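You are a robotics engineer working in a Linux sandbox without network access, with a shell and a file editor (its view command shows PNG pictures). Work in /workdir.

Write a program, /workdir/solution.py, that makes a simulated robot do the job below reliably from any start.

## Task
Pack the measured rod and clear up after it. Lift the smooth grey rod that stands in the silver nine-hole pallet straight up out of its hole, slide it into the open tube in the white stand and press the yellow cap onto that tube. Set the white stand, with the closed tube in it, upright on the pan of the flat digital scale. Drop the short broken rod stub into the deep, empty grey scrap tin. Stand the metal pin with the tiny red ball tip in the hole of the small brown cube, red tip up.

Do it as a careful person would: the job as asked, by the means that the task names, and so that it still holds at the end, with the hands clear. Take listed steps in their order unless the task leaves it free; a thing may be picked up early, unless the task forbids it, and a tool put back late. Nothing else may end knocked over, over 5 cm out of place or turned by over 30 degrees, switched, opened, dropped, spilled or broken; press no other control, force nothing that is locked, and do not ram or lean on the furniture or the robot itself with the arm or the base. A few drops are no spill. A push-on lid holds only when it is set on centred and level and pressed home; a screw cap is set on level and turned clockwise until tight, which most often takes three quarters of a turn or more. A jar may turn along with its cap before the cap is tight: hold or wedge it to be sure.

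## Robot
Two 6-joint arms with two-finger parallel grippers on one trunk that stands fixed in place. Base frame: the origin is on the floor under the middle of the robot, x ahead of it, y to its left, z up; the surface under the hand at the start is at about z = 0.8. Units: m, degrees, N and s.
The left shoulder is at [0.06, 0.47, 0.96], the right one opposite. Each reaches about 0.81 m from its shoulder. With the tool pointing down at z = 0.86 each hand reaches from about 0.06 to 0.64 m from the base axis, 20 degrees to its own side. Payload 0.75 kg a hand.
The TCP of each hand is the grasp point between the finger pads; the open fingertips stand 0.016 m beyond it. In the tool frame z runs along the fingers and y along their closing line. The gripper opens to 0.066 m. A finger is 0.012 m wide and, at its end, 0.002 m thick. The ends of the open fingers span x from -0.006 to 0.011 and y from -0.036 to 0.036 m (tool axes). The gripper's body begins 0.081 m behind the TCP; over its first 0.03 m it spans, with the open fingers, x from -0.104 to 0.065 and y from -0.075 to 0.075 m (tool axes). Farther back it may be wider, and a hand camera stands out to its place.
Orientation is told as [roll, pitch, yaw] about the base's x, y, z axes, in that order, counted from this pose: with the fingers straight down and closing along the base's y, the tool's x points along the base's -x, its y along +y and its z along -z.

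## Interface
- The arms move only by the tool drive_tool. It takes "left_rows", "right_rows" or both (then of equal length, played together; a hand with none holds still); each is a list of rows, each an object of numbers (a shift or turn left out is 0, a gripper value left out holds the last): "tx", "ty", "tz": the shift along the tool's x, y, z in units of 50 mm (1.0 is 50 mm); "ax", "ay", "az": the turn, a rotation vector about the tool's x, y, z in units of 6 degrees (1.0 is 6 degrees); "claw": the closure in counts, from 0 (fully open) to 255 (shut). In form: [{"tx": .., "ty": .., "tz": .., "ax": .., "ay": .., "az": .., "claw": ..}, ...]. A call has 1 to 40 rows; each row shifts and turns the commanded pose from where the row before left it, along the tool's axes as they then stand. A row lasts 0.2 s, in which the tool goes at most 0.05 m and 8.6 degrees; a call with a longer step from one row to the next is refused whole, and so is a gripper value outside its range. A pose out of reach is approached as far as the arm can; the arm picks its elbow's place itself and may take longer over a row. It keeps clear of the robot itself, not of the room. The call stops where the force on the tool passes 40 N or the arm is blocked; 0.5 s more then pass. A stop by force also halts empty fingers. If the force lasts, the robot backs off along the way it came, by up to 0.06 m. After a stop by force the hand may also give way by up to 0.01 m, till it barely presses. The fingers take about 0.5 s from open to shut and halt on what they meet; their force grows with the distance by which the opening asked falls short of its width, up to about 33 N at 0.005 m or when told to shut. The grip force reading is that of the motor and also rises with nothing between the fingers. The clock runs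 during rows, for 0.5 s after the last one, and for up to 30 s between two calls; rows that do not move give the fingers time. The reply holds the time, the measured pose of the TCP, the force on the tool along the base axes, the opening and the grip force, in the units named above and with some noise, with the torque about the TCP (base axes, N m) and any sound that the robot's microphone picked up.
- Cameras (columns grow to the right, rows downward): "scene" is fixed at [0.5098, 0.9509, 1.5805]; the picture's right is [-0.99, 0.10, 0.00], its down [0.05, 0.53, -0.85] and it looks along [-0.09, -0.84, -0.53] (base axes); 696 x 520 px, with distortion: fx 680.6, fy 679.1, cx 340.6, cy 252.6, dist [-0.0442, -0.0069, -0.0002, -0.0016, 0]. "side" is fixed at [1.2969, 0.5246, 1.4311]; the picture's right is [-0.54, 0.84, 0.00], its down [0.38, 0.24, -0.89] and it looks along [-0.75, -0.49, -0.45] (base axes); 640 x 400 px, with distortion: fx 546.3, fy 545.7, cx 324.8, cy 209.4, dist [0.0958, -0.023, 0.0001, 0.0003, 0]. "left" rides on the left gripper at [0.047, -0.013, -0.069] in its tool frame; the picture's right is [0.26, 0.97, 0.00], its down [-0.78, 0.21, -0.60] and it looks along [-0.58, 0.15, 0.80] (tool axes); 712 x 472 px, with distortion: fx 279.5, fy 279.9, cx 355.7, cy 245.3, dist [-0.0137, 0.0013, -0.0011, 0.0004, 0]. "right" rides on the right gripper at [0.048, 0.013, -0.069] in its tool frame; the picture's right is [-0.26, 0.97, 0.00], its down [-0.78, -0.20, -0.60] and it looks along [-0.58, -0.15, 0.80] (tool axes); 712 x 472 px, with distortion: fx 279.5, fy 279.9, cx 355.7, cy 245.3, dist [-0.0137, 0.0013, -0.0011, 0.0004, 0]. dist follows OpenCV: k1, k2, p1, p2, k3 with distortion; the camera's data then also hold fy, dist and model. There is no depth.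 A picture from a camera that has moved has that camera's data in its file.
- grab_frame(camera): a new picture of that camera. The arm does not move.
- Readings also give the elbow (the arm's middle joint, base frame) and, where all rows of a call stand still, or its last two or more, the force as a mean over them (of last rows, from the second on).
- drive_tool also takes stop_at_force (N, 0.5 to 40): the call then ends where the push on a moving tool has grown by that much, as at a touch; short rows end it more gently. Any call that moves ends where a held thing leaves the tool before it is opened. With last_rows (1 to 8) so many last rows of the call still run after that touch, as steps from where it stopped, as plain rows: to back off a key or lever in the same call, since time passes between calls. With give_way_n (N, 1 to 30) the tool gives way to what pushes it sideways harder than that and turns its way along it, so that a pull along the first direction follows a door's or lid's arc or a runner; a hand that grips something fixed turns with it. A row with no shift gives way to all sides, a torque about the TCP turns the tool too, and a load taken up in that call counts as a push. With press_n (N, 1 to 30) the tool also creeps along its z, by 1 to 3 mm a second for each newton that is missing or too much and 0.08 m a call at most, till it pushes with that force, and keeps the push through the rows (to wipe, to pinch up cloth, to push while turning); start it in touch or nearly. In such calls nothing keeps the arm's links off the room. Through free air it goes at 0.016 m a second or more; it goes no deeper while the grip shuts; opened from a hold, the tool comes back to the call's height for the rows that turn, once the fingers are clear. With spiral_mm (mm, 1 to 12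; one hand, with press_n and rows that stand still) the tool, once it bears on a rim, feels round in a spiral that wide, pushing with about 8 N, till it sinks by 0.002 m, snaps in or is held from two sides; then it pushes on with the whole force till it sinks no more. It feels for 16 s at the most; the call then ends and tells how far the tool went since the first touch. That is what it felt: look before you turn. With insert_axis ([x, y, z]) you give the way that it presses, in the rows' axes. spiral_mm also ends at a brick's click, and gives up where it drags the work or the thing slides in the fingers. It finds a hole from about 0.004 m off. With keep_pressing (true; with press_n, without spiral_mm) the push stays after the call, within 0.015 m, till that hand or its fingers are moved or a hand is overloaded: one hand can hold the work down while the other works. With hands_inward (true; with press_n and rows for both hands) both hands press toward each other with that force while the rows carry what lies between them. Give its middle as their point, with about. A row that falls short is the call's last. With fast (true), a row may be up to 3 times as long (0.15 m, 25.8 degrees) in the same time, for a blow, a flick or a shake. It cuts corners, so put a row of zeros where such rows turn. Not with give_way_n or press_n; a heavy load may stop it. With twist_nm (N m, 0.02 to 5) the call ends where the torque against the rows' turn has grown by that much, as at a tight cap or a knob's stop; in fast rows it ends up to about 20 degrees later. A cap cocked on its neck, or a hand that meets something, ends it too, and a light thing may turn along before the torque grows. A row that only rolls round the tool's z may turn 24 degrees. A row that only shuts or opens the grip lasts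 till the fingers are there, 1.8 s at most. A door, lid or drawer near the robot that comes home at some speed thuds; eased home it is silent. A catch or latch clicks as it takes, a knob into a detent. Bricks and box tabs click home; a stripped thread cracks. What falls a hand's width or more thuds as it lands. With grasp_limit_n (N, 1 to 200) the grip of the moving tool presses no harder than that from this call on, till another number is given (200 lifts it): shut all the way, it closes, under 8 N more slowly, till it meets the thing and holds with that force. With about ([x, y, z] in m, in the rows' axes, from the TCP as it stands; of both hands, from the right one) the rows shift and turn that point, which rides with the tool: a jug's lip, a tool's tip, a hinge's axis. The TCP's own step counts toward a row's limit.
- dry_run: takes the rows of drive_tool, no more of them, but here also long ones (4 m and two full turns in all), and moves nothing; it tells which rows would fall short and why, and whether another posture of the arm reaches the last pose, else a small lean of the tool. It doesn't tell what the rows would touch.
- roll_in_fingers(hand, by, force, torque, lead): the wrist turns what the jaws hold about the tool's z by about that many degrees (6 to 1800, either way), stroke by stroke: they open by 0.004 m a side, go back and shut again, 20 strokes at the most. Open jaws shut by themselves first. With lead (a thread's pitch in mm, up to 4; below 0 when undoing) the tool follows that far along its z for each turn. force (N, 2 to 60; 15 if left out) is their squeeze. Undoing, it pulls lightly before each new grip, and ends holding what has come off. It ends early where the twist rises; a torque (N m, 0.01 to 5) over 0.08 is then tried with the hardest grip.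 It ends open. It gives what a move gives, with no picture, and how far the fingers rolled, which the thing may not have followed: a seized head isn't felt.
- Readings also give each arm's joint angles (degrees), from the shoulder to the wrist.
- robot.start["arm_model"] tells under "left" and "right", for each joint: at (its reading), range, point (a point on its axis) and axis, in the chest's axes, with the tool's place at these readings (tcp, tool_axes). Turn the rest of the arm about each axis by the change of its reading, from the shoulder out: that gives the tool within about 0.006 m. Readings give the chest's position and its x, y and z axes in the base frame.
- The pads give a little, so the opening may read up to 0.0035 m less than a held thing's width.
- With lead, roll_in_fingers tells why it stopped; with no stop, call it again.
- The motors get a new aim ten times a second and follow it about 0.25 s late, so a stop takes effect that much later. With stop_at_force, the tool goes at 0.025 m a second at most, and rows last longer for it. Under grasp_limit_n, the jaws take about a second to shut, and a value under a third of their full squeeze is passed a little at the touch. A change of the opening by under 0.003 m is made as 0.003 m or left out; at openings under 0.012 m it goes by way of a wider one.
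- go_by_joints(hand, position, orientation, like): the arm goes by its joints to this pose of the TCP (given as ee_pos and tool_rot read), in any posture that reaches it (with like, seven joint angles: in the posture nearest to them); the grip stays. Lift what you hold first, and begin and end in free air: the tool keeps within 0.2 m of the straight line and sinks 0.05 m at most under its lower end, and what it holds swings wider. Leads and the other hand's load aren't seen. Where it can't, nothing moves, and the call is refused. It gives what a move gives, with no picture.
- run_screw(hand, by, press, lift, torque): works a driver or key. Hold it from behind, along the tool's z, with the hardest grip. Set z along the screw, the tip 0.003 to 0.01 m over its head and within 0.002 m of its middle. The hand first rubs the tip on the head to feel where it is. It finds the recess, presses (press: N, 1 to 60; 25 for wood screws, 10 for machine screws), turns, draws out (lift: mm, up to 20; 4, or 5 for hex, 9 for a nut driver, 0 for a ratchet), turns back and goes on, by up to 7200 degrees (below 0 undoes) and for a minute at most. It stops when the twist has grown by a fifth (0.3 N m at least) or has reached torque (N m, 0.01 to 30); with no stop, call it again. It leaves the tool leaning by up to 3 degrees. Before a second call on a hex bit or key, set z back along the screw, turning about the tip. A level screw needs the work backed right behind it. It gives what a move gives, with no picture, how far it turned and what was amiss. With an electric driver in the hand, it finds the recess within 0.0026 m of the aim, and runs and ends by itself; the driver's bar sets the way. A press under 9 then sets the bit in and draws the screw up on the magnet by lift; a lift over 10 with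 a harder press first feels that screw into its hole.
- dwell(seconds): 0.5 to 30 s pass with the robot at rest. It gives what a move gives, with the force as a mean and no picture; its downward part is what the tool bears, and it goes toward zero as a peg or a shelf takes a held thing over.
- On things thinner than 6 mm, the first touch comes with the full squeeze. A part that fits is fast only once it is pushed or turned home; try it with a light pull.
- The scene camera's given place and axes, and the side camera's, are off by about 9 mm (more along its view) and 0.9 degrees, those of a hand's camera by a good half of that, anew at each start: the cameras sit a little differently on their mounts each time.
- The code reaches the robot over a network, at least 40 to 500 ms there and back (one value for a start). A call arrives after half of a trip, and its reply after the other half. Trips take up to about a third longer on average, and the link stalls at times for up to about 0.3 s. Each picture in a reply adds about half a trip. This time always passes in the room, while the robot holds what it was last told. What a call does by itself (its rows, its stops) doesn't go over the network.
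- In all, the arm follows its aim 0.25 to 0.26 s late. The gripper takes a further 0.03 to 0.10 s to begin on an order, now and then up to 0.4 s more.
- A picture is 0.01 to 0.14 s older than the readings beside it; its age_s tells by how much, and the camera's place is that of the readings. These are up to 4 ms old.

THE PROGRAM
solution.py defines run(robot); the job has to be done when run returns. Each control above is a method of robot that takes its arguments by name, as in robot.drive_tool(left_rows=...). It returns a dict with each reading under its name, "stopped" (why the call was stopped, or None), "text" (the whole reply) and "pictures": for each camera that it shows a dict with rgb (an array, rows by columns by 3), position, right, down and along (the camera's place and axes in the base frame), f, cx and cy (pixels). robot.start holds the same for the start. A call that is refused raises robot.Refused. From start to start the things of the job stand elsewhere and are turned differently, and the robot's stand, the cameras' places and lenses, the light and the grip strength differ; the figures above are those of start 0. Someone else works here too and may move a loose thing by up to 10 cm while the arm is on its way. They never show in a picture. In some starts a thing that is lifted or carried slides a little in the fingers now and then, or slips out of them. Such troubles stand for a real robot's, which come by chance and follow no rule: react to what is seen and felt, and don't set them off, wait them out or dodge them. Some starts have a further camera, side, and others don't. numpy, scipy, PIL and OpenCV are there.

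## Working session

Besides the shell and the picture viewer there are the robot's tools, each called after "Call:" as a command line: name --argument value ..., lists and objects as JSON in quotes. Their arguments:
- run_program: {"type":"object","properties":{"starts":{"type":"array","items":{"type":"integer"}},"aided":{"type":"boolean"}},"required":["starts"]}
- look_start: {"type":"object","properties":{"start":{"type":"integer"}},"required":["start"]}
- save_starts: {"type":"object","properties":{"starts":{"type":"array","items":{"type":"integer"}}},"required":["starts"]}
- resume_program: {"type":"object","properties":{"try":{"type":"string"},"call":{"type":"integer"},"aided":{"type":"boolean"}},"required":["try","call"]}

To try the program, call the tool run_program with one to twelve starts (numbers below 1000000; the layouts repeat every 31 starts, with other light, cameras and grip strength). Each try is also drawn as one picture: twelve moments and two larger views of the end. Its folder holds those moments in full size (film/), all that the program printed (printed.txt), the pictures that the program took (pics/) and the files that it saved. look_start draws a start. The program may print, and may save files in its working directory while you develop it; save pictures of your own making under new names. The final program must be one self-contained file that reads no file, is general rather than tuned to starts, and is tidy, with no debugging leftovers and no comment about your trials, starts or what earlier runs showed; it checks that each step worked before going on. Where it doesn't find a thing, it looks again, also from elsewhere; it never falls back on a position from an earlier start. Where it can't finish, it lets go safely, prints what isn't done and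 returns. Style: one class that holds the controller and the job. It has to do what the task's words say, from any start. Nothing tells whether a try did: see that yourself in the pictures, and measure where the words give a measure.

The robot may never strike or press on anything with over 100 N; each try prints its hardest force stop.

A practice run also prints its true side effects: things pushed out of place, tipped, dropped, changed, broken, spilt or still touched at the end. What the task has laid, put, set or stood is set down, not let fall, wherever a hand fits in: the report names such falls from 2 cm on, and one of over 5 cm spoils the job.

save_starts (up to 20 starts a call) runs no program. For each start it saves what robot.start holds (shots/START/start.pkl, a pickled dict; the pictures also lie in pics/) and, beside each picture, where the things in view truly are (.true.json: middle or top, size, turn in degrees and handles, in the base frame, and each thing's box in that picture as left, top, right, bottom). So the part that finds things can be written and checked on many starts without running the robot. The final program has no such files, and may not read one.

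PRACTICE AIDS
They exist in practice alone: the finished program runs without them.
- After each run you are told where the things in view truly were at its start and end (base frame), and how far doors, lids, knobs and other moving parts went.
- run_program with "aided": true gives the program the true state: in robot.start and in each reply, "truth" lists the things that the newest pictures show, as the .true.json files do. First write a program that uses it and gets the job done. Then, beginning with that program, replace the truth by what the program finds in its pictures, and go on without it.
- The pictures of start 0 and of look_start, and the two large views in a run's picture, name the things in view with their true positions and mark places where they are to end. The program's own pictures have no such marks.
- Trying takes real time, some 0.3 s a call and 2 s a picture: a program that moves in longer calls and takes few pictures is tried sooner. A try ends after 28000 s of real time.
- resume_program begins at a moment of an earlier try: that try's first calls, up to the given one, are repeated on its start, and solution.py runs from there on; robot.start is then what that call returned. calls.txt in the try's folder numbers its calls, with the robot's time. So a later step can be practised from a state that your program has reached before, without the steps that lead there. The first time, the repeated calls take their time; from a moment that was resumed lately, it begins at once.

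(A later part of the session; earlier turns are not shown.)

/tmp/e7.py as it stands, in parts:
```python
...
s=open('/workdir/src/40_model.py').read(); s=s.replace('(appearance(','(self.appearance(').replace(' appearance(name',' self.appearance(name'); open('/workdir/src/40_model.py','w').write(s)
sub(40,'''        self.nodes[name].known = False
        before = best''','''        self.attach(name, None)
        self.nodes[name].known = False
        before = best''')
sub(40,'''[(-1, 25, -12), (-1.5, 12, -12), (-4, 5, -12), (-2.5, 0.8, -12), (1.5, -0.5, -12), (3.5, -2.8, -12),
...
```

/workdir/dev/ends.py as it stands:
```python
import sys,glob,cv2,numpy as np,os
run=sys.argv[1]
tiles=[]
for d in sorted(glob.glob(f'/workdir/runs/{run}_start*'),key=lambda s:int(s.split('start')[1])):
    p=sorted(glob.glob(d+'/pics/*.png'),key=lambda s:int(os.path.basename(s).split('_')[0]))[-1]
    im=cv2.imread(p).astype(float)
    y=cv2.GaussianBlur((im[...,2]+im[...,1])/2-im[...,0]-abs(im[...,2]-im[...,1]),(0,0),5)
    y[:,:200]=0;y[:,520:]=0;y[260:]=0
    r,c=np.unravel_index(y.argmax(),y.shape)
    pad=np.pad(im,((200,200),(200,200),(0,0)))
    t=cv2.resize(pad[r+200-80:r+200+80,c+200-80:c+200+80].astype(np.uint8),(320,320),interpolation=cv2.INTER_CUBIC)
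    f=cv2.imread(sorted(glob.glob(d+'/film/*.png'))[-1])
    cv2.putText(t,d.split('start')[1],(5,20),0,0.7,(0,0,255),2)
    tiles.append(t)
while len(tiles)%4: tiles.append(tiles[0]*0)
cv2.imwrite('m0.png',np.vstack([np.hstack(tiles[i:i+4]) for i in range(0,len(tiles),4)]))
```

```bash
cd /workdir/dev; cp ../job.py job_041.py; ./py ends.py 041; ls ../runs | tail -16 | head -5; for d in ../runs/041*; do echo -n "$(basename $d): "; ls $d/pics | grep -c png; done | tr '\n' ' '; grep -i -h "stop\|force" ../runs/041_start119/calls.txt | head
```

```text
039_start110
039_start111
039_start112
039_start113
041_start114
041_start114: 76 041_start115: 66 041_start116: 87 041_start117: 66 041_start118: 80 041_start119: 67 041_start120: 66 041_start121: 78 041_start122: 67 041_start123: 66 041_start124: 66 041_start138: 66 
```

View /workdir/dev/m0.png

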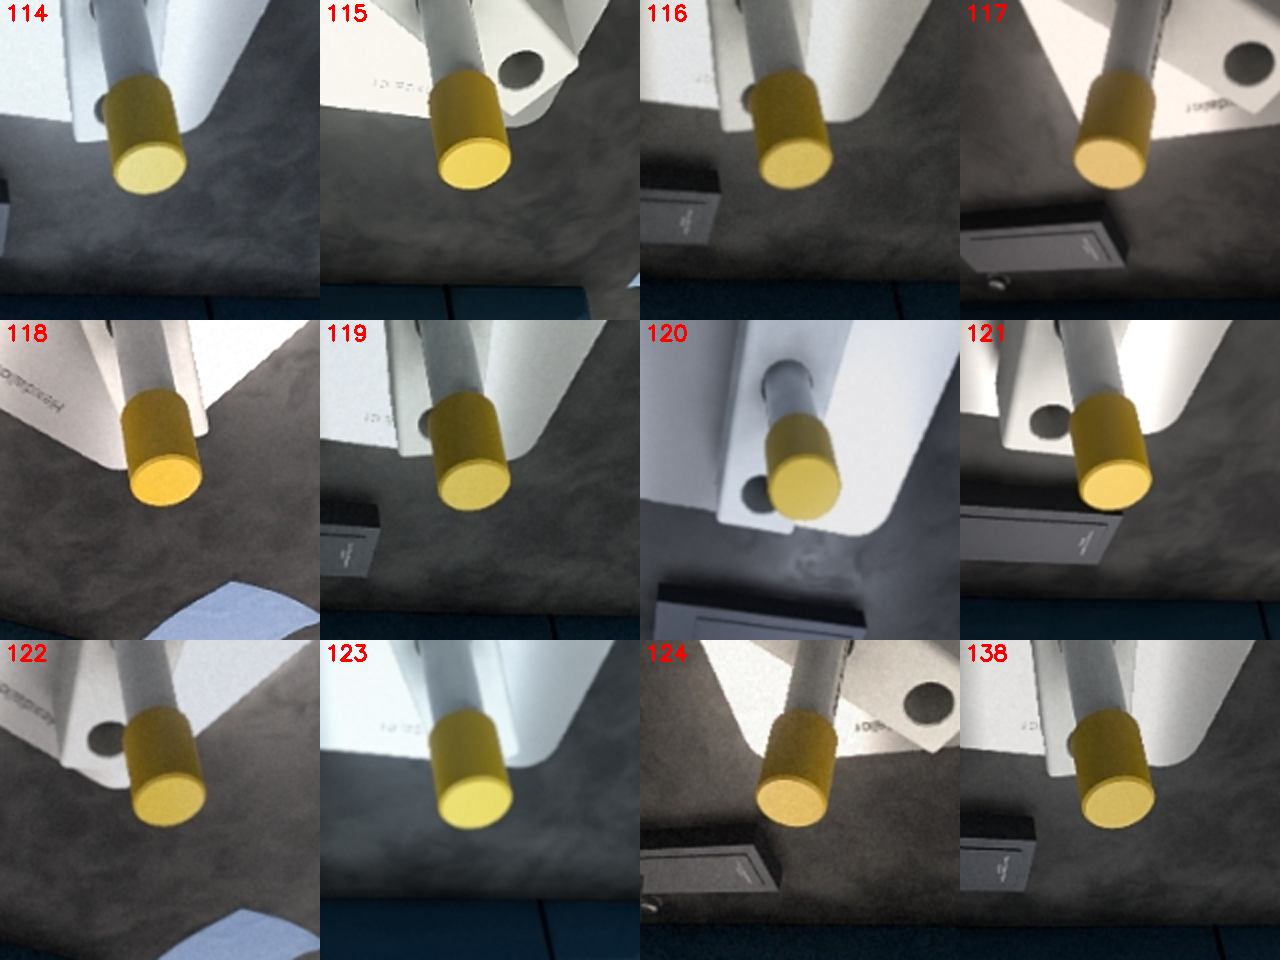

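Call:
run_program --starts '[125,126,127,128,129,130,132,133,134,135,137,193]'

```text
start 125: the program ran to its end; ended at 540 s after 312 calls; force stops 0; side effects: none; picture: runs/042_start125/film.png
truly, at the start (base frame, m): carbide rod blank middle [0.519, -0.372, 0.894], turned 180.0 degrees; yellow cap packing tube top [0.55, -0.246, 0.809], turned 180.0 degrees; packing tube middle [0.55, -0.246, 0.85], turned 180.0 degrees; tube stand middle [0.55, -0.246, 0.82], turned 180.0 degrees; flat digital scale pan top [0.588, -0.096, 0.818], turned -90.0 degrees; broken rod stub middle [0.399, -0.08, 0.815], turned -129.0 degrees; carbide scrap tin middle [0.386, 0.009, 0.838], turned -11.0 degrees; ruby tipped master pin middle [0.455, -0.377, 0.869], turned 180.0 degrees; master pin stand bore top [0.37, -0.296, 0.808], turned 180.0 degrees; rubber stamp middle [0.4, 0.55, 0.839], turned -100.0 degrees; felt oiling block middle [0.39, 0.304, 0.812], turned -165.0 degrees; bench brush middle [0.617, 0.497, 0.822], turned -160.0 degrees; ink pad lid middle [0.415, 0.677, 0.803], turned to 180.0 degrees (shut 0.0, open 180.0); master pin stand middle [0.37, -0.296, 0.82], turned 180.0 degrees; ink pad middle [0.415, 0.749, 0.807], turned 180.0 degrees; oil felt tin middle [0.38, 0.184, 0.808], turned 180.0 degrees
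truly, at the end (base frame, m): carbide rod blank middle [0.58, -0.097, 0.878], turned -175.0 degrees; yellow cap packing tube top [0.581, -0.097, 0.827], turned -163.0 degrees; packing tube middle [0.581, -0.097, 0.868], turned -163.0 degrees; tube stand middle [0.581, -0.097, 0.838], turned -165.0 degrees; flat digital scale pan top [0.588, -0.096, 0.818], turned -90.0 degrees; broken rod stub middle [0.388, 0.018, 0.819], turned -124.0 degrees; carbide scrap tin middle [0.386, 0.009, 0.838], turned -11.0 degrees; ruby tipped master pin middle [0.369, -0.298, 0.852], turned -8.0 degrees; master pin stand bore top [0.369, -0.298, 0.808], turned -179.0 degrees; rubber stamp middle [0.4, 0.55, 0.839], turned -100.0 degrees; master pin stand middle [0.369, -0.298, 0.82], turned -179.0 degrees; aluminium rod pallet middle [0.482, -0.414, 0.833], turned 180.0 degrees; felt oiling block middle [0.39, 0.304, 0.812], turned -165.0 degrees; oil felt tin middle [0.38, 0.184, 0.808], turned 180.0 degrees; machine hatch door middle [0.39, -0.646, 1.366], slid to 0.0 (shut 0.0, open 0.37); chuck jaw middle [0.35, -0.807, 1.145], slid to -0.0 (shut 0.0, open 0.003)
truly, parts that move: ink pad lid turns from 0 (shut) to 180 (open) degrees: 180 at the start, 180 to 180 on the way, 180 at the end; machine hatch door slides from 0 (shut) to 370 (open) mm: 0 at the start, 0 to 0 on the way, 0 at the end; flat digital scale tare button slides from 0 (shut) to 2 (open) mm: -0 at the start, -0 to -0 on the way, -0 at the end; chuck jaw slides from 0 (shut) to 3 (open) mm: -0 at the start, -0 to -0 on the way, -0 at the end

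start 126: the program ran to its end; ended at 536 s after 285 calls; force stops 0; side effects: none; picture: runs/042_start126/film.png
truly, at the start (base frame, m): carbide rod blank middle [0.5, -0.326, 0.894], turned 180.0 degrees; yellow cap packing tube top [0.531, -0.2, 0.809], turned 180.0 degrees; packing tube middle [0.531, -0.2, 0.85], turned 180.0 degrees; tube stand middle [0.531, -0.2, 0.82], turned 180.0 degrees; flat digital scale pan top [0.569, -0.05, 0.818], turned -90.0 degrees; broken rod stub middle [0.353, -0.013, 0.815], turned 133.0 degrees; carbide scrap tin middle [0.49, 0.124, 0.838], turned 64.0 degrees; ruby tipped master pin middle [0.436, -0.331, 0.869], turned 180.0 degrees; master pin stand bore top [0.351, -0.25, 0.808], turned 180.0 degrees; aluminium rod pallet middle [0.463, -0.368, 0.833], turned 180.0 degrees; flat digital scale tare button middle [0.465, -0.105, 0.819], slid to -0.0 (shut 0.0, open 0.002); oil felt tin middle [0.361, 0.23, 0.808], turned 180.0 degrees; tube cap middle [0.401, -0.18, 0.814], turned 180.0 degrees; master pin stand middle [0.351, -0.25, 0.82], turned 180.0 degrees; flat digital scale middle [0.551, -0.05, 0.809], turned -90.0 degrees; machine hatch door middle [0.34, -0.696, 1.366], slid to 0.0 (shut 0.0, open 0.37)
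truly, at the end (base frame, m): carbide rod blank middle [0.563, -0.06, 0.878], turned 171.0 degrees; yellow cap packing tube top [0.562, -0.06, 0.827], turned -154.0 degrees; packing tube middle [0.562, -0.06, 0.868], turned -154.0 degrees; tube stand middle [0.562, -0.06, 0.838], turned -165.0 degrees; flat digital scale pan top [0.569, -0.05, 0.818], turned -90.0 degrees; broken rod stub middle [0.482, 0.14, 0.81], turned -106.0 degrees; carbide scrap tin middle [0.49, 0.124, 0.838], turned 64.0 degrees; ruby tipped master pin middle [0.349, -0.255, 0.852], turned 2.0 degrees; master pin stand bore top [0.35, -0.255, 0.808], turned 180.0 degrees; rubber stamp middle [0.35, 0.5, 0.839], turned -100.0 degrees; felt oiling block middle [0.371, 0.35, 0.812], turned -165.0 degrees; aluminium rod pallet middle [0.463, -0.368, 0.833], turned 180.0 degrees; master pin stand middle [0.35, -0.255, 0.82], turned 180.0 degrees; oil felt tin middle [0.361, 0.23, 0.808], turned 180.0 degrees; bench brush middle [0.567, 0.447, 0.822], turned -160.0 degrees; machine hatch door middle [0.34, -0.696, 1.366], slid to 0.0 (shut 0.0, open 0.37)
truly, parts that move: flat digital scale tare button slides from 0 (shut) to 2 (open) mm: -0 at the start, -0 to -0 on the way, -0 at the end; machine hatch door slides from 0 (shut) to 370 (open) mm: 0 at the start, 0 to 0 on the way, 0 at the end; ink pad lid turns from 0 (shut) to 180 (open) degrees: 180 at the start, 180 to 180 on the way, 180 at the end

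start 127: the program ran to its end; ended at 471 s after 282 calls; force stops 0; side effects: none; picture: runs/042_start127/film.png
truly, at the start (base frame, m): carbide rod blank middle [0.469, -0.206, 0.894], turned 180.0 degrees; yellow cap packing tube top [0.5, -0.08, 0.809], turned 180.0 degrees; packing tube middle [0.5, -0.08, 0.85], turned 180.0 degrees; tube stand middle [0.5, -0.08, 0.82], turned 180.0 degrees; flat digital scale pan top [0.538, 0.07, 0.818], turned -90.0 degrees; broken rod stub middle [0.373, 0.102, 0.815], turned 16.0 degrees; carbide scrap tin middle [0.426, 0.214, 0.838], turned 1.0 degrees; ruby tipped master pin middle [0.405, -0.211, 0.869], turned 180.0 degrees; master pin stand bore top [0.32, -0.13, 0.808], turned 180.0 degrees; master pin stand middle [0.32, -0.13, 0.82], turned 180.0 degrees; aluminium rod pallet middle [0.432, -0.248, 0.833], turned 180.0 degrees; tube cap middle [0.37, -0.06, 0.814], turned 180.0 degrees; flat digital scale tare button middle [0.434, 0.015, 0.819], slid to -0.0 (shut 0.0, open 0.002); flat digital scale middle [0.52, 0.07, 0.809], turned -90.0 degrees; oil felt tin middle [0.33, 0.35, 0.808], turned 180.0 degrees; felt oiling block middle [0.34, 0.47, 0.812], turned -165.0 degrees
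truly, at the end (base frame, m): carbide rod blank middle [0.52, 0.049, 0.878], turned -96.0 degrees; yellow cap packing tube top [0.52, 0.05, 0.827], turned -109.0 degrees; packing tube middle [0.52, 0.05, 0.868], turned -109.0 degrees; tube stand middle [0.52, 0.051, 0.838], turned -120.0 degrees; flat digital scale pan top [0.538, 0.07, 0.818], turned -90.0 degrees; broken rod stub middle [0.407, 0.213, 0.81], turned 88.0 degrees; carbide scrap tin middle [0.426, 0.214, 0.838], turned 1.0 degrees; ruby tipped master pin middle [0.32, -0.128, 0.852], turned -148.0 degrees; master pin stand bore top [0.32, -0.128, 0.808], turned 180.0 degrees; felt oiling block middle [0.34, 0.47, 0.812], turned -165.0 degrees; oil felt tin middle [0.33, 0.35, 0.808], turned 180.0 degrees; rubber stamp middle [0.35, 0.55, 0.839], turned -100.0 degrees; aluminium rod pallet middle [0.432, -0.248, 0.833], turned 180.0 degrees; bench brush middle [0.567, 0.497, 0.822], turned -160.0 degrees; machine hatch door middle [0.34, -0.646, 1.366], slid to 0.0 (shut 0.0, open 0.37); measuring spindle middle [0.3, -0.82, 1.124], turned to 0.0 degrees (shut 0.0, open 360.0)
truly, parts that move: flat digital scale tare button slides from 0 (shut) to 2 (open) mm: -0 at the start, -0 to -0 on the way, -0 at the end; machine hatch door slides from 0 (shut) to 370 (open) mm: 0 at the start, 0 to 0 on the way, 0 at the end; ink pad lid turns from 0 (shut) to 180 (open) degrees: 180 at the start, 180 to 180 on the way, 180 at the end; measuring spindle turns from 0 (shut) to 360 (open) degrees: 0 at the start, 0 to 0 on the way, 0 at the end

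start 128: the program ran to its end; ended at 486 s after 281 calls; force stops 0; side effects: none; picture: runs/042_start128/film.png
truly, at the start (base frame, m): carbide rod blank middle [0.5, -0.326, 0.894], turned 180.0 degrees; yellow cap packing tube top [0.53, -0.2, 0.809], turned 180.0 degrees; packing tube middle [0.53, -0.2, 0.85], turned 180.0 degrees; tube stand middle [0.53, -0.2, 0.82], turned 180.0 degrees; flat digital scale pan top [0.568, -0.05, 0.818], turned -90.0 degrees; broken rod stub middle [0.372, -0.11, 0.815], turned 64.0 degrees; carbide scrap tin middle [0.451, 0.112, 0.838], turned 102.0 degrees; ruby tipped master pin middle [0.436, -0.331, 0.869], turned 180.0 degrees; master pin stand bore top [0.35, -0.25, 0.808], turned 180.0 degrees; master pin stand middle [0.35, -0.25, 0.82], turned 180.0 degrees; tube cap middle [0.4, -0.18, 0.814], turned 180.0 degrees; aluminium rod pallet middle [0.463, -0.368, 0.833], turned 180.0 degrees; flat digital scale tare button middle [0.464, -0.105, 0.819], slid to -0.0 (shut 0.0, open 0.002); oil felt tin middle [0.36, 0.23, 0.808], turned 180.0 degrees; flat digital scale middle [0.55, -0.05, 0.809], turned -90.0 degrees; felt oiling block middle [0.37, 0.35, 0.812], turned -165.0 degrees
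truly, at the end (base frame, m): carbide rod blank middle [0.558, -0.06, 0.878], turned 175.0 degrees; yellow cap packing tube top [0.559, -0.06, 0.827], turned -173.0 degrees; packing tube middle [0.559, -0.06, 0.868], turned -173.0 degrees; tube stand middle [0.56, -0.06, 0.838], turned -165.0 degrees; flat digital scale pan top [0.568, -0.05, 0.818], turned -90.0 degrees; broken rod stub middle [0.466, 0.111, 0.81], turned 93.0 degrees; carbide scrap tin middle [0.451, 0.112, 0.838], turned 102.0 degrees; ruby tipped master pin middle [0.349, -0.254, 0.852], turned 4.0 degrees; master pin stand bore top [0.349, -0.254, 0.808], turned 179.0 degrees; felt oiling block middle [0.37, 0.35, 0.812], turned -165.0 degrees; aluminium rod pallet middle [0.463, -0.368, 0.833], turned 180.0 degrees; master pin stand middle [0.349, -0.254, 0.82], turned 179.0 degrees; oil felt tin middle [0.36, 0.23, 0.808], turned 180.0 degrees; machine hatch door middle [0.34, -0.696, 1.366], slid to 0.0 (shut 0.0, open 0.37); chuck jaw middle [0.3, -0.857, 1.145], slid to -0.0 (shut 0.0, open 0.003); measuring spindle middle [0.3, -0.87, 1.124], turned to 0.0 degrees (shut 0.0, open 360.0)
truly, parts that move: flat digital scale tare button slides from 0 (shut) to 2 (open) mm: -0 at the start, -0 to -0 on the way, -0 at the end; ink pad lid turns from 0 (shut) to 180 (open) degrees: 180 at the start, 180 to 180 on the way, 180 at the end; machine hatch door slides from 0 (shut) to 370 (open) mm: 0 at the start, 0 to 0 on the way, 0 at the end; chuck jaw slides from 0 (shut) to 3 (open) mm: -0 at the start, -0 to -0 on the way, -0 at the end; measuring spindle turns from 0 (shut) to 360 (open) degrees: 0 at the start, 0 to 0 on the way, 0 at the end

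start 129: the program ran to its end; ended at 515 s after 272 calls; force stops 0; side effects: none; picture: runs/042_start129/film.png
truly, at the start (base frame, m): carbide rod blank middle [0.519, -0.314, 0.894], turned 180.0 degrees; yellow cap packing tube top [0.55, -0.188, 0.809], turned 180.0 degrees; packing tube middle [0.55, -0.188, 0.85], turned 180.0 degrees; tube stand middle [0.55, -0.188, 0.82], turned 180.0 degrees; flat digital scale pan top [0.588, -0.038, 0.818], turned -90.0 degrees; broken rod stub middle [0.389, -0.08, 0.815], turned 35.0 degrees; carbide scrap tin middle [0.371, 0.029, 0.838], turned 171.0 degrees; ruby tipped master pin middle [0.455, -0.319, 0.869], turned 180.0 degrees; master pin stand bore top [0.37, -0.238, 0.808], turned 180.0 degrees; master pin stand middle [0.37, -0.238, 0.82], turned 180.0 degrees; flat digital scale tare button middle [0.484, -0.093, 0.819], slid to -0.0 (shut 0.0, open 0.002); tube cap middle [0.42, -0.168, 0.814], turned 180.0 degrees; aluminium rod pallet middle [0.482, -0.356, 0.833], turned 180.0 degrees; oil felt tin middle [0.38, 0.242, 0.808], turned 180.0 degrees; flat digital scale middle [0.57, -0.038, 0.809], turned -90.0 degrees; felt oiling block middle [0.39, 0.362, 0.812], turned -165.0 degrees
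truly, at the end (base frame, m): carbide rod blank middle [0.578, -0.05, 0.878], turned -157.0 degrees; yellow cap packing tube top [0.579, -0.05, 0.827], turned -146.0 degrees; packing tube middle [0.579, -0.05, 0.868], turned -146.0 degrees; tube stand middle [0.579, -0.049, 0.838], turned -150.0 degrees; flat digital scale pan top [0.588, -0.038, 0.818], turned -90.0 degrees; broken rod stub middle [0.372, 0.012, 0.81], turned 0.0 degrees; carbide scrap tin middle [0.371, 0.029, 0.838], turned 171.0 degrees; ruby tipped master pin middle [0.371, -0.24, 0.852], turned 20.0 degrees; master pin stand bore top [0.371, -0.24, 0.808], turned 180.0 degrees; felt oiling block middle [0.39, 0.362, 0.812], turned -165.0 degrees; rubber stamp middle [0.4, 0.55, 0.839], turned -100.0 degrees; aluminium rod pallet middle [0.482, -0.356, 0.833], turned 180.0 degrees; master pin stand middle [0.371, -0.24, 0.82], turned 180.0 degrees; oil felt tin middle [0.38, 0.242, 0.808], turned 180.0 degrees; machine hatch door middle [0.39, -0.646, 1.366], slid to 0.0 (shut 0.0, open 0.37); ink pad lid middle [0.415, 0.677, 0.803], turned to 180.0 degrees (shut 0.0, open 180.0)
truly, parts that move: flat digital scale tare button slides from 0 (shut) to 2 (open) mm: -0 at the start, -0 to -0 on the way, -0 at the end; ink pad lid turns from 0 (shut) to 180 (open) degrees: 180 at the start, 180 to 180 on the way, 180 at the end; machine hatch door slides from 0 (shut) to 370 (open) mm: 0 at the start, 0 to 0 on the way, 0 at the end

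start 130: the program ran to its end; ended at 634 s after 321 calls; force stops 0; side effects: none; picture: runs/042_start130/film.png
truly, at the start (base frame, m): carbide rod blank middle [0.519, -0.399, 0.894], turned -180.0 degrees; yellow cap packing tube top [0.55, -0.272, 0.809], turned -180.0 degrees; packing tube middle [0.55, -0.272, 0.85], turned -180.0 degrees; tube stand middle [0.55, -0.272, 0.82], turned -180.0 degrees; flat digital scale pan top [0.588, -0.122, 0.818], turned -90.0 degrees; broken rod stub middle [0.434, -0.085, 0.815], turned -17.0 degrees; carbide scrap tin middle [0.467, 0.027, 0.838], turned 167.0 degrees; ruby tipped master pin middle [0.455, -0.403, 0.869], turned -180.0 degrees; master pin stand bore top [0.37, -0.322, 0.808], turned -180.0 degrees; rubber stamp middle [0.4, 0.55, 0.839], turned -100.0 degrees; master pin stand middle [0.37, -0.322, 0.82], turned -180.0 degrees; tube cap middle [0.42, -0.252, 0.814], turned -180.0 degrees; bench brush middle [0.617, 0.497, 0.822], turned -160.0 degrees; aluminium rod pallet middle [0.482, -0.441, 0.833], turned -180.0 degrees; felt oiling block middle [0.39, 0.278, 0.812], turned -165.0 degrees; ink pad lid middle [0.415, 0.677, 0.803], turned to 180.0 degrees (shut 0.0, open 180.0)
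truly, at the end (base frame, m): carbide rod blank middle [0.588, -0.122, 0.878], turned 157.0 degrees; yellow cap packing tube top [0.588, -0.122, 0.827], turned 161.0 degrees; packing tube middle [0.588, -0.122, 0.868], turned 161.0 degrees; tube stand middle [0.589, -0.122, 0.838], turned -180.0 degrees; flat digital scale pan top [0.588, -0.122, 0.818], turned -90.0 degrees; broken rod stub middle [0.478, 0.044, 0.81], turned -25.0 degrees; carbide scrap tin middle [0.468, 0.029, 0.838], turned 167.0 degrees; ruby tipped master pin middle [0.371, -0.327, 0.852], turned 6.0 degrees; master pin stand bore top [0.37, -0.327, 0.808], turned 179.0 degrees; master pin stand middle [0.37, -0.327, 0.82], turned 179.0 degrees; rubber stamp middle [0.4, 0.55, 0.839], turned -100.0 degrees; aluminium rod pallet middle [0.482, -0.441, 0.833], turned -180.0 degrees; felt oiling block middle [0.39, 0.278, 0.812], turned -165.0 degrees; machine hatch door middle [0.39, -0.645, 1.366], slid to 0.0 (shut 0.0, open 0.37); chuck jaw middle [0.35, -0.807, 1.145], slid to -0.0 (shut 0.0, open 0.003); bench brush middle [0.617, 0.497, 0.822], turned -160.0 degrees
truly, parts that move: ink pad lid turns from 0 (shut) to 180 (open) degrees: 180 at the start, 180 to 180 on the way, 180 at the end; flat digital scale tare button slides from 0 (shut) to 2 (open) mm: -0 at the start, -0 to -0 on the way, -0 at the end; machine hatch door slides from 0 (shut) to 370 (open) mm: 0 at the start, 0 to 0 on the way, 0 at the end; chuck jaw slides from 0 (shut) to 3 (open) mm: -0 at the start, -0 to -0 on the way, -0 at the end
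Setback: the stand slipped out of the fingers.

start 132: the program ran to its end; ended at 592 s after 286 calls; force stops 0; side effects: none; picture: runs/042_start132/film.png
truly, at the start (base frame, m): carbide rod blank middle [0.519, -0.315, 0.894], turned 180.0 degrees; yellow cap packing tube top [0.55, -0.188, 0.809], turned 180.0 degrees; packing tube middle [0.55, -0.188, 0.85], turned 180.0 degrees; tube stand middle [0.55, -0.188, 0.82], turned 180.0 degrees; flat digital scale pan top [0.588, -0.038, 0.818], turned -90.0 degrees; broken rod stub middle [0.418, -0.015, 0.815], turned -21.0 degrees; carbide scrap tin middle [0.5, 0.135, 0.838], turned 163.0 degrees; ruby tipped master pin middle [0.455, -0.32, 0.869], turned 180.0 degrees; master pin stand bore top [0.37, -0.238, 0.808], turned 180.0 degrees; aluminium rod pallet middle [0.482, -0.357, 0.833], turned 180.0 degrees; master pin stand middle [0.37, -0.238, 0.82], turned 180.0 degrees; tube cap middle [0.42, -0.168, 0.814], turned 180.0 degrees; oil felt tin middle [0.38, 0.242, 0.808], turned 180.0 degrees; flat digital scale tare button middle [0.484, -0.093, 0.819], slid to -0.0 (shut 0.0, open 0.002); flat digital scale middle [0.57, -0.038, 0.809], turned -90.0 degrees; felt oiling block middle [0.39, 0.362, 0.812], turned -165.0 degrees
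truly, at the end (base frame, m): carbide rod blank middle [0.579, -0.049, 0.878], turned -173.0 degrees; yellow cap packing tube top [0.578, -0.049, 0.827], turned -161.0 degrees; packing tube middle [0.578, -0.049, 0.868], turned -161.0 degrees; tube stand middle [0.579, -0.048, 0.838], turned -165.0 degrees; flat digital scale pan top [0.588, -0.038, 0.818], turned -90.0 degrees; broken rod stub middle [0.483, 0.135, 0.81], turned 84.0 degrees; carbide scrap tin middle [0.499, 0.135, 0.838], turned 163.0 degrees; ruby tipped master pin middle [0.373, -0.24, 0.852], turned 25.0 degrees; master pin stand bore top [0.372, -0.24, 0.808], turned 179.0 degrees; felt oiling block middle [0.39, 0.362, 0.812], turned -165.0 degrees; rubber stamp middle [0.4, 0.55, 0.839], turned -100.0 degrees; aluminium rod pallet middle [0.482, -0.357, 0.833], turned 180.0 degrees; master pin stand middle [0.372, -0.24, 0.82], turned 179.0 degrees; oil felt tin middle [0.38, 0.242, 0.808], turned 180.0 degrees; machine hatch door middle [0.39, -0.646, 1.366], slid to 0.0 (shut 0.0, open 0.37); ink pad lid middle [0.415, 0.677, 0.803], turned to 180.0 degrees (shut 0.0, open 180.0)
truly, parts that move: flat digital scale tare button slides from 0 (shut) to 2 (open) mm: -0 at the start, -0 to -0 on the way, -0 at the end; ink pad lid turns from 0 (shut) to 180 (open) degrees: 180 at the start, 180 to 180 on the way, 180 at the end; machine hatch door slides from 0 (shut) to 370 (open) mm: 0 at the start, 0 to 0 on the way, 0 at the end; measuring spindle turns from 0 (shut) to 360 (open) degrees: 0 at the start, 0 to 0 on the way, 0 at the end

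start 133: the program ran to its end; ended at 639 s after 350 calls; force stops 0; side effects: none; picture: runs/042_start133/film.png
truly, at the start (base frame, m): carbide rod blank middle [0.519, -0.208, 0.894], turned -180.0 degrees; yellow cap packing tube top [0.55, -0.081, 0.809], turned -180.0 degrees; packing tube middle [0.55, -0.081, 0.85], turned -180.0 degrees; tube stand middle [0.55, -0.081, 0.82], turned -180.0 degrees; flat digital scale pan top [0.588, 0.069, 0.818], turned -90.0 degrees; broken rod stub middle [0.383, 0.14, 0.815], turned -34.0 degrees; carbide scrap tin middle [0.379, 0.22, 0.838], turned 27.0 degrees; ruby tipped master pin middle [0.455, -0.212, 0.869], turned -180.0 degrees; master pin stand bore top [0.37, -0.131, 0.808], turned -180.0 degrees; flat digital scale tare button middle [0.484, 0.014, 0.819], slid to -0.0 (shut 0.0, open 0.002); tube cap middle [0.42, -0.061, 0.814], turned -180.0 degrees; oil felt tin middle [0.38, 0.349, 0.808], turned -180.0 degrees; master pin stand middle [0.37, -0.131, 0.82], turned -180.0 degrees; flat digital scale middle [0.57, 0.069, 0.809], turned -90.0 degrees; aluminium rod pallet middle [0.482, -0.25, 0.833], turned -180.0 degrees; felt oiling block middle [0.39, 0.469, 0.812], turned -165.0 degrees
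truly, at the end (base frame, m): carbide rod blank middle [0.572, 0.051, 0.878], turned -149.0 degrees; yellow cap packing tube top [0.572, 0.05, 0.827], turned -150.0 degrees; packing tube middle [0.572, 0.05, 0.868], turned -150.0 degrees; tube stand middle [0.572, 0.05, 0.838], turned -135.0 degrees; flat digital scale pan top [0.588, 0.069, 0.818], turned -90.0 degrees; broken rod stub middle [0.36, 0.216, 0.81], turned -103.0 degrees; carbide scrap tin middle [0.378, 0.22, 0.838], turned 27.0 degrees; ruby tipped master pin middle [0.372, -0.13, 0.852], turned 124.0 degrees; master pin stand bore top [0.372, -0.131, 0.808], turned -180.0 degrees; felt oiling block middle [0.39, 0.469, 0.812], turned -165.0 degrees; oil felt tin middle [0.38, 0.349, 0.808], turned -180.0 degrees; rubber stamp middle [0.4, 0.55, 0.839], turned -100.0 degrees; aluminium rod pallet middle [0.482, -0.25, 0.833], turned 180.0 degrees; machine hatch door middle [0.39, -0.645, 1.366], slid to 0.0 (shut 0.0, open 0.37); bench brush middle [0.617, 0.497, 0.822], turned -160.0 degrees; ink pad lid middle [0.415, 0.677, 0.803], turned to 180.0 degrees (shut 0.0, open 180.0)
truly, parts that move: flat digital scale tare button slides from 0 (shut) to 2 (open) mm: -0 at the start, -0 to -0 on the way, -0 at the end; ink pad lid turns from 0 (shut) to 180 (open) degrees: 180 at the start, 180 to 180 on the way, 180 at the end; machine hatch door slides from 0 (shut) to 370 (open) mm: 0 at the start, 0 to 0 on the way, 0 at the end; measuring spindle turns from 0 (shut) to 360 (open) degrees: 0 at the start, 0 to 0 on the way, 0 at the end
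Setback: the pin is not where it was.
Setback: the pin is not where it was.
Setback: the pin is not where it was.

start 134: the program ran to its end; ended at 525 s after 295 calls; force stops 0; side effects: none; picture: runs/042_start134/film.png
truly, at the start (base frame, m): carbide rod blank middle [0.519, -0.309, 0.894], turned -180.0 degrees; yellow cap packing tube top [0.55, -0.183, 0.809], turned -180.0 degrees; packing tube middle [0.55, -0.183, 0.85], turned -180.0 degrees; tube stand middle [0.55, -0.183, 0.82], turned -180.0 degrees; flat digital scale pan top [0.588, -0.033, 0.818], turned -90.0 degrees; broken rod stub middle [0.405, -0.046, 0.815], turned -161.0 degrees; carbide scrap tin middle [0.392, 0.099, 0.838], turned 71.0 degrees; ruby tipped master pin middle [0.455, -0.313, 0.869], turned -180.0 degrees; master pin stand bore top [0.37, -0.233, 0.808], turned -180.0 degrees; master pin stand middle [0.37, -0.233, 0.82], turned -180.0 degrees; flat digital scale tare button middle [0.484, -0.088, 0.819], slid to -0.0 (shut 0.0, open 0.002); tube cap middle [0.42, -0.163, 0.814], turned -180.0 degrees; oil felt tin middle [0.38, 0.247, 0.808], turned -180.0 degrees; aluminium rod pallet middle [0.482, -0.351, 0.833], turned -180.0 degrees; flat digital scale middle [0.57, -0.033, 0.809], turned -90.0 degrees; felt oiling block middle [0.39, 0.367, 0.812], turned -165.0 degrees
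truly, at the end (base frame, m): carbide rod blank middle [0.577, -0.042, 0.878], turned 167.0 degrees; yellow cap packing tube top [0.578, -0.042, 0.827], turned -160.0 degrees; packing tube middle [0.578, -0.042, 0.868], turned -160.0 degrees; tube stand middle [0.578, -0.042, 0.838], turned -150.0 degrees; flat digital scale pan top [0.588, -0.033, 0.818], turned -90.0 degrees; broken rod stub middle [0.401, 0.113, 0.81], turned 147.0 degrees; carbide scrap tin middle [0.392, 0.099, 0.838], turned 71.0 degrees; ruby tipped master pin middle [0.369, -0.233, 0.852], turned 3.0 degrees; master pin stand bore top [0.37, -0.232, 0.808], turned -179.0 degrees; felt oiling block middle [0.39, 0.367, 0.812], turned -165.0 degrees; rubber stamp middle [0.4, 0.55, 0.839], turned -100.0 degrees; aluminium rod pallet middle [0.482, -0.351, 0.833], turned 180.0 degrees; master pin stand middle [0.37, -0.232, 0.82], turned -179.0 degrees; oil felt tin middle [0.38, 0.247, 0.808], turned -180.0 degrees; machine hatch door middle [0.39, -0.645, 1.366], slid to 0.0 (shut 0.0, open 0.37); bench brush middle [0.617, 0.497, 0.822], turned -160.0 degrees
truly, parts that move: flat digital scale tare button slides from 0 (shut) to 2 (open) mm: -0 at the start, -0 to -0 on the way, -0 at the end; ink pad lid turns from 0 (shut) to 180 (open) degrees: 180 at the start, 180 to 180 on the way, 180 at the end; machine hatch door slides from 0 (shut) to 370 (open) mm: 0 at the start, 0 to 0 on the way, 0 at the end

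start 135: the program ran to its end; ended at 510 s after 293 calls; force stops 0; side effects: none; picture: runs/042_start135/film.png
truly, at the start (base frame, m): carbide rod blank middle [0.519, -0.227, 0.894], turned -180.0 degrees; yellow cap packing tube top [0.55, -0.101, 0.809], turned -180.0 degrees; packing tube middle [0.55, -0.101, 0.85], turned -180.0 degrees; tube stand middle [0.55, -0.101, 0.82], turned -180.0 degrees; flat digital scale pan top [0.588, 0.049, 0.818], turned -90.0 degrees; broken rod stub middle [0.46, -0.063, 0.815], turned 162.0 degrees; carbide scrap tin middle [0.461, 0.222, 0.838], turned -2.0 degrees; ruby tipped master pin middle [0.455, -0.231, 0.869], turned -180.0 degrees; master pin stand bore top [0.37, -0.151, 0.808], turned -180.0 degrees; master pin stand middle [0.37, -0.151, 0.82], turned -180.0 degrees; tube cap middle [0.42, -0.081, 0.814], turned -180.0 degrees; aluminium rod pallet middle [0.482, -0.269, 0.833], turned -180.0 degrees; flat digital scale tare button middle [0.484, -0.006, 0.819], slid to -0.0 (shut 0.0, open 0.002); oil felt tin middle [0.38, 0.329, 0.808], turned -180.0 degrees; flat digital scale middle [0.57, 0.049, 0.809], turned -90.0 degrees
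truly, at the end (base frame, m): carbide rod blank middle [0.568, 0.029, 0.878], turned -116.0 degrees; yellow cap packing tube top [0.568, 0.029, 0.827], turned -133.0 degrees; packing tube middle [0.568, 0.029, 0.868], turned -133.0 degrees; tube stand middle [0.568, 0.03, 0.838], turned -135.0 degrees; flat digital scale pan top [0.588, 0.049, 0.818], turned -90.0 degrees; broken rod stub middle [0.474, 0.222, 0.81], turned -93.0 degrees; carbide scrap tin middle [0.461, 0.222, 0.838], turned -2.0 degrees; ruby tipped master pin middle [0.372, -0.152, 0.852], turned 17.0 degrees; master pin stand bore top [0.372, -0.152, 0.808], turned -180.0 degrees; felt oiling block middle [0.39, 0.449, 0.812], turned -165.0 degrees; rubber stamp middle [0.4, 0.55, 0.839], turned -100.0 degrees; oil felt tin middle [0.38, 0.329, 0.808], turned -180.0 degrees; aluminium rod pallet middle [0.482, -0.269, 0.833], turned 180.0 degrees; machine hatch door middle [0.39, -0.645, 1.366], slid to 0.0 (shut 0.0, open 0.37); master pin stand middle [0.372, -0.152, 0.82], turned -180.0 degrees; bench brush middle [0.617, 0.497, 0.822], turned -160.0 degrees
truly, parts that move: flat digital scale tare button slides from 0 (shut) to 2 (open) mm: -0 at the start, -0 to -0 on the way, -0 at the end; ink pad lid turns from 0 (shut) to 180 (open) degrees: 180 at the start, 180 to 180 on the way, 180 at the end; machine hatch door slides from 0 (shut) to 370 (open) mm: 0 at the start, 0 to 0 on the way, 0 at the end

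start 137: the program ran to its end; ended at 631 s after 311 calls; force stops 0; side effects: none; picture: runs/042_start137/film.png
truly, at the start (base frame, m): carbide rod blank middle [0.519, -0.385, 0.894], turned -180.0 degrees; yellow cap packing tube top [0.55, -0.258, 0.809], turned -180.0 degrees; packing tube middle [0.55, -0.258, 0.85], turned -180.0 degrees; tube stand middle [0.55, -0.258, 0.82], turned -180.0 degrees; flat digital scale pan top [0.588, -0.108, 0.818], turned -90.0 degrees; broken rod stub middle [0.391, -0.099, 0.815], turned 83.0 degrees; carbide scrap tin middle [0.383, -0.024, 0.838], turned -169.0 degrees; ruby tipped master pin middle [0.455, -0.389, 0.869], turned -180.0 degrees; master pin stand bore top [0.37, -0.308, 0.808], turned -180.0 degrees; rubber stamp middle [0.4, 0.55, 0.839], turned -100.0 degrees; aluminium rod pallet middle [0.482, -0.427, 0.833], turned -180.0 degrees; master pin stand middle [0.37, -0.308, 0.82], turned -180.0 degrees; bench brush middle [0.617, 0.497, 0.822], turned -160.0 degrees; felt oiling block middle [0.39, 0.292, 0.812], turned -165.0 degrees; machine hatch door middle [0.39, -0.645, 1.366], slid to 0.0 (shut 0.0, open 0.37); ink pad lid middle [0.415, 0.677, 0.803], turned to 180.0 degrees (shut 0.0, open 180.0)
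truly, at the end (base frame, m): carbide rod blank middle [0.588, -0.118, 0.878], turned -175.0 degrees; yellow cap packing tube top [0.588, -0.117, 0.827], turned -162.0 degrees; packing tube middle [0.588, -0.117, 0.868], turned -162.0 degrees; tube stand middle [0.588, -0.117, 0.838], turned -164.0 degrees; flat digital scale pan top [0.588, -0.108, 0.818], turned -90.0 degrees; broken rod stub middle [0.384, -0.007, 0.81], turned 0.0 degrees; carbide scrap tin middle [0.383, -0.023, 0.838], turned -169.0 degrees; ruby tipped master pin middle [0.37, -0.311, 0.852], turned -9.0 degrees; master pin stand bore top [0.37, -0.31, 0.808], turned -179.0 degrees; master pin stand middle [0.37, -0.31, 0.82], turned -179.0 degrees; rubber stamp middle [0.4, 0.55, 0.839], turned -100.0 degrees; aluminium rod pallet middle [0.482, -0.427, 0.833], turned -180.0 degrees; felt oiling block middle [0.39, 0.292, 0.812], turned -165.0 degrees; machine hatch door middle [0.39, -0.645, 1.366], slid to 0.0 (shut 0.0, open 0.37); oil felt tin middle [0.38, 0.172, 0.808], turned -180.0 degrees; ink pad lid middle [0.415, 0.677, 0.803], turned to 180.0 degrees (shut 0.0, open 180.0)
truly, parts that move: machine hatch door slides from 0 (shut) to 370 (open) mm: 0 at the start, 0 to 0 on the way, 0 at the end; ink pad lid turns from 0 (shut) to 180 (open) degrees: 180 at the start, 180 to 180 on the way, 180 at the end; chuck jaw slides from 0 (shut) to 3 (open) mm: -0 at the start, -0 to -0 on the way, -0 at the end; flat digital scale tare button slides from 0 (shut) to 2 (open) mm: -0 at the start, -0 to -0 on the way, -0 at the end; measuring spindle turns from 0 (shut) to 360 (open) degrees: 0 at the start, 0 to 0 on the way, 0 at the end
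Setback: the pin slipped out of the fingers.

start 193: the program ran to its end; ended at 522 s after 303 calls; force stops 0; side effects: none; picture: runs/042_start193/film.png
truly, at the start (base frame, m): carbide rod blank middle [0.569, -0.217, 0.894], turned 180.0 degrees; yellow cap packing tube top [0.6, -0.091, 0.809], turned 180.0 degrees; packing tube middle [0.6, -0.091, 0.85], turned 180.0 degrees; tube stand middle [0.6, -0.091, 0.82], turned 180.0 degrees; flat digital scale pan top [0.638, 0.059, 0.818], turned -90.0 degrees; broken rod stub middle [0.509, -0.059, 0.815], turned -53.0 degrees; carbide scrap tin middle [0.427, 0.215, 0.838], turned -166.0 degrees; ruby tipped master pin middle [0.505, -0.222, 0.869], turned 180.0 degrees; master pin stand bore top [0.42, -0.141, 0.808], turned 180.0 degrees; tube cap middle [0.47, -0.071, 0.814], turned 180.0 degrees; master pin stand middle [0.42, -0.141, 0.82], turned 180.0 degrees; flat digital scale tare button middle [0.534, 0.004, 0.819], slid to -0.0 (shut 0.0, open 0.002); oil felt tin middle [0.43, 0.339, 0.808], turned 180.0 degrees; aluminium rod pallet middle [0.532, -0.259, 0.833], turned 180.0 degrees; flat digital scale middle [0.62, 0.059, 0.809], turned -90.0 degrees
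truly, at the end (base frame, m): carbide rod blank middle [0.619, 0.04, 0.878], turned -133.0 degrees; yellow cap packing tube top [0.62, 0.04, 0.827], turned -132.0 degrees; packing tube middle [0.62, 0.04, 0.868], turned -132.0 degrees; tube stand middle [0.62, 0.04, 0.838], turned -135.0 degrees; flat digital scale pan top [0.638, 0.059, 0.818], turned -90.0 degrees; broken rod stub middle [0.435, 0.215, 0.81], turned -91.0 degrees; carbide scrap tin middle [0.427, 0.215, 0.838], turned -166.0 degrees; ruby tipped master pin middle [0.422, -0.141, 0.852], turned 35.0 degrees; master pin stand bore top [0.422, -0.142, 0.808], turned -179.0 degrees; felt oiling block middle [0.44, 0.459, 0.812], turned -165.0 degrees; oil felt tin middle [0.43, 0.339, 0.808], turned 180.0 degrees; rubber stamp middle [0.45, 0.55, 0.839], turned -100.0 degrees; aluminium rod pallet middle [0.532, -0.259, 0.833], turned -180.0 degrees; machine hatch door middle [0.44, -0.646, 1.366], slid to 0.0 (shut 0.0, open 0.37); ink pad lid middle [0.465, 0.677, 0.803], turned to 180.0 degrees (shut 0.0, open 180.0); master pin stand middle [0.422, -0.142, 0.82], turned -179.0 degrees
truly, parts that move: flat digital scale tare button slides from 0 (shut) to 2 (open) mm: -0 at the start, -0 to -0 on the way, -0 at the end; ink pad lid turns from 0 (shut) to 180 (open) degrees: 180 at the start, 180 to 180 on the way, 180 at the end; machine hatch door slides from 0 (shut) to 370 (open) mm: 0 at the start, 0 to 0 on the way, 0 at the end; measuring spindle turns from 0 (shut) to 360 (open) degrees: 0 at the start, 0 to 0 on the way, 0 at the end
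```

```bash
cd /workdir/dev; ./py ends.py 042; cd ..; cmp job.py solution.py && cmp solution.py runs/042_start193/solution.py && cmp solution.py runs/041_start114/solution.py && echo same; grep -n "^import\|^from\|open(\|pickle\|print(" solution.py; grep -c "^class " solution.py; cat runs/04[12]_*/printed.txt | sort | uniq -c
```

```text
same
10:import copy
11:import itertools
12:from types import SimpleNamespace as Record
14:import cv2
15:import numpy as np
16:from scipy import fft
17:from scipy.spatial import ConvexHull, KDTree
18:from scipy.spatial.transform import Rotation
1784:                print(f"Setback: {setback}.")
1807:                print(f"Not done: the {name} has not been seen in its place at the {target}.")
1
      1 Setback: the cap did not get past the rim of the tube.
      3 Setback: the pin has been moved.
      3 Setback: the pin is not where it was.
      3 Setback: the pin slipped out of the fingers.
      1 Setback: the stand slipped out of the fingers.
```

View /workdir/dev/m0.png

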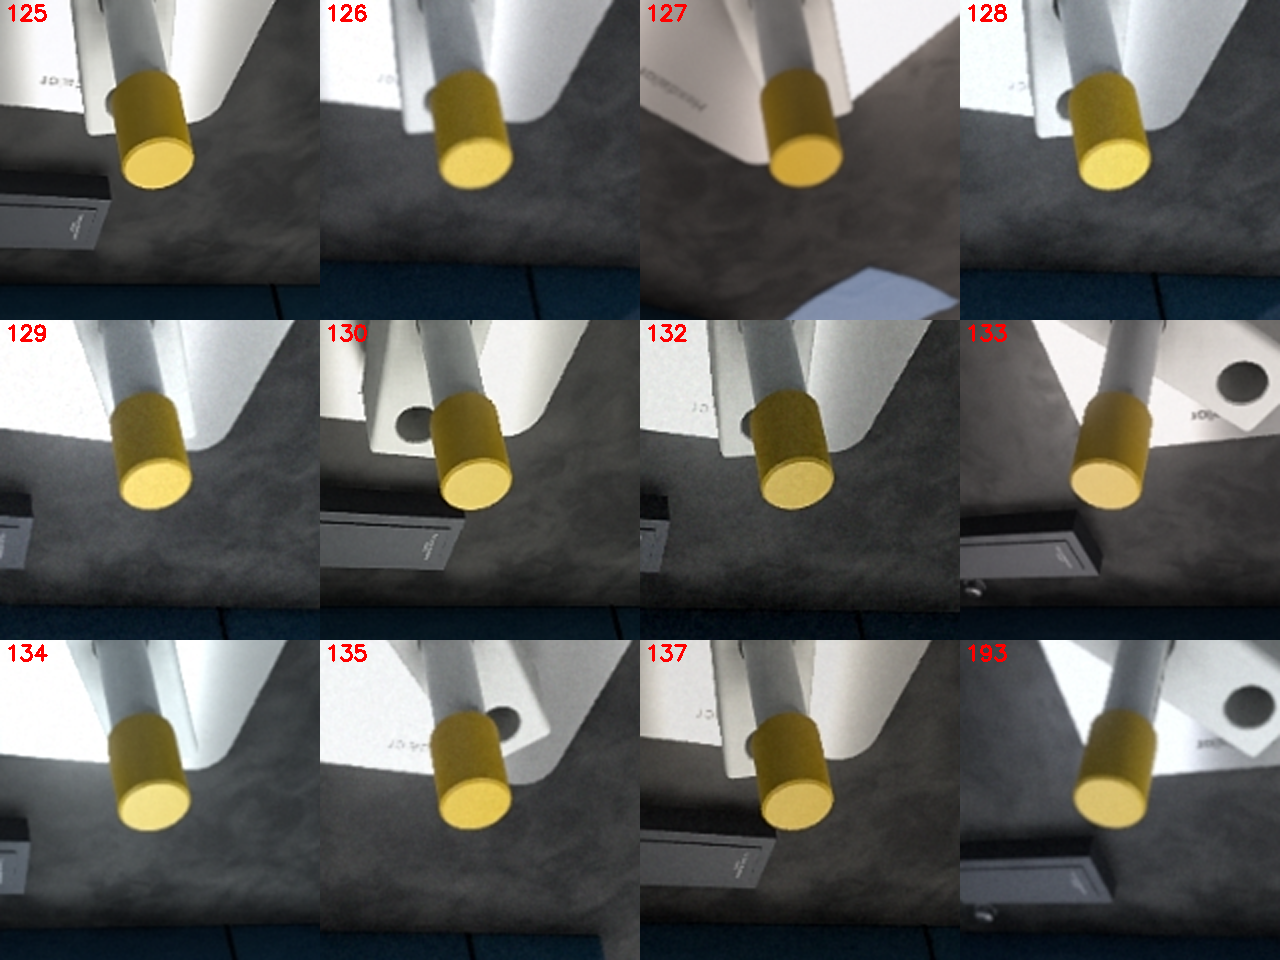

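```bash
cd /workdir/dev; cat > pins.py <<'E'
import glob,cv2,numpy as np,os
tiles=[]
for d in sorted(glob.glob('/workdir/runs/04[12]_start*'),key=lambda s:int(s.split('start')[1])):
    p=sorted(glob.glob(d+'/pics/*.png'),key=lambda s:int(os.path.basename(s).split('_')[0]))[-2]
    t=cv2.resize(cv2.imread(p)[0:240,200:440],(200,200),interpolation=cv2.INTER_AREA)
    cv2.putText(t,d.split('start')[1],(5,20),0,0.6,(0,255,0),2); tiles.append(t)
cv2.imwrite('m0.png',np.vstack([np.hstack(tiles[i:i+6]) for i in range(0,24,6)]))
E
./py pins.py
```

```text
(no output)
```

View /workdir/dev/m0.png

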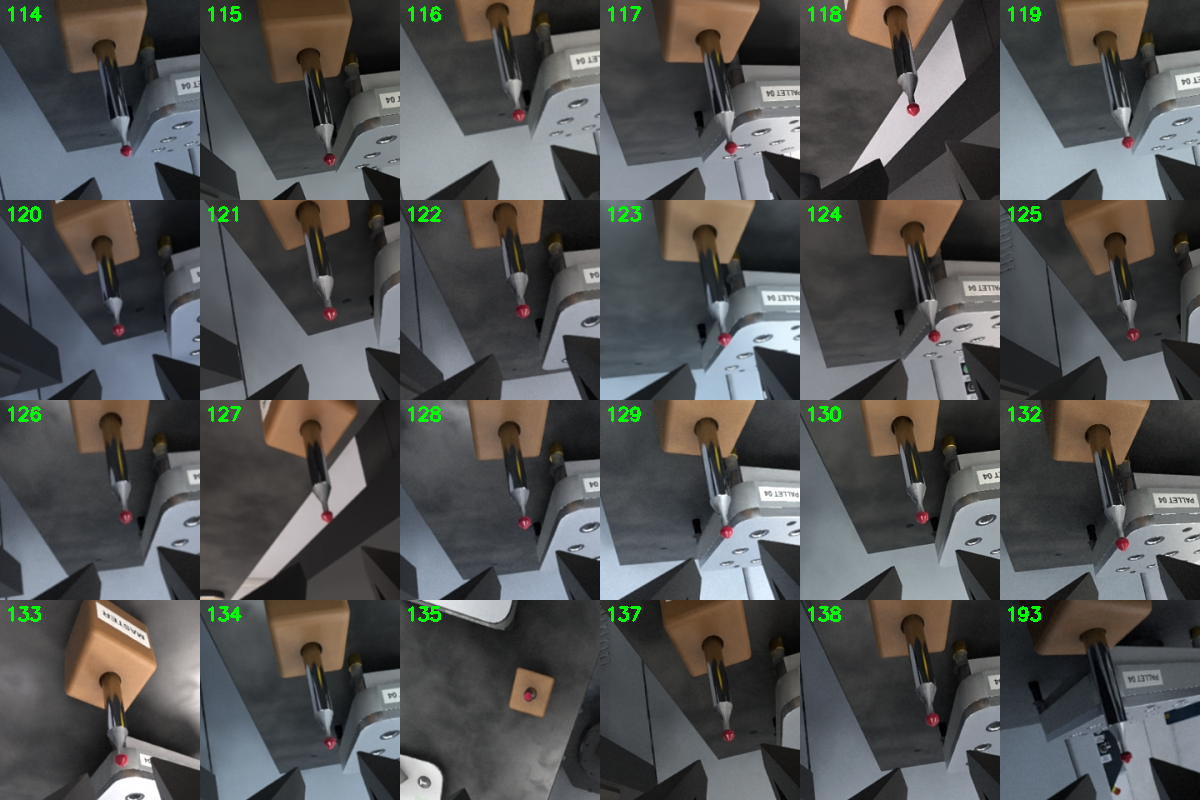

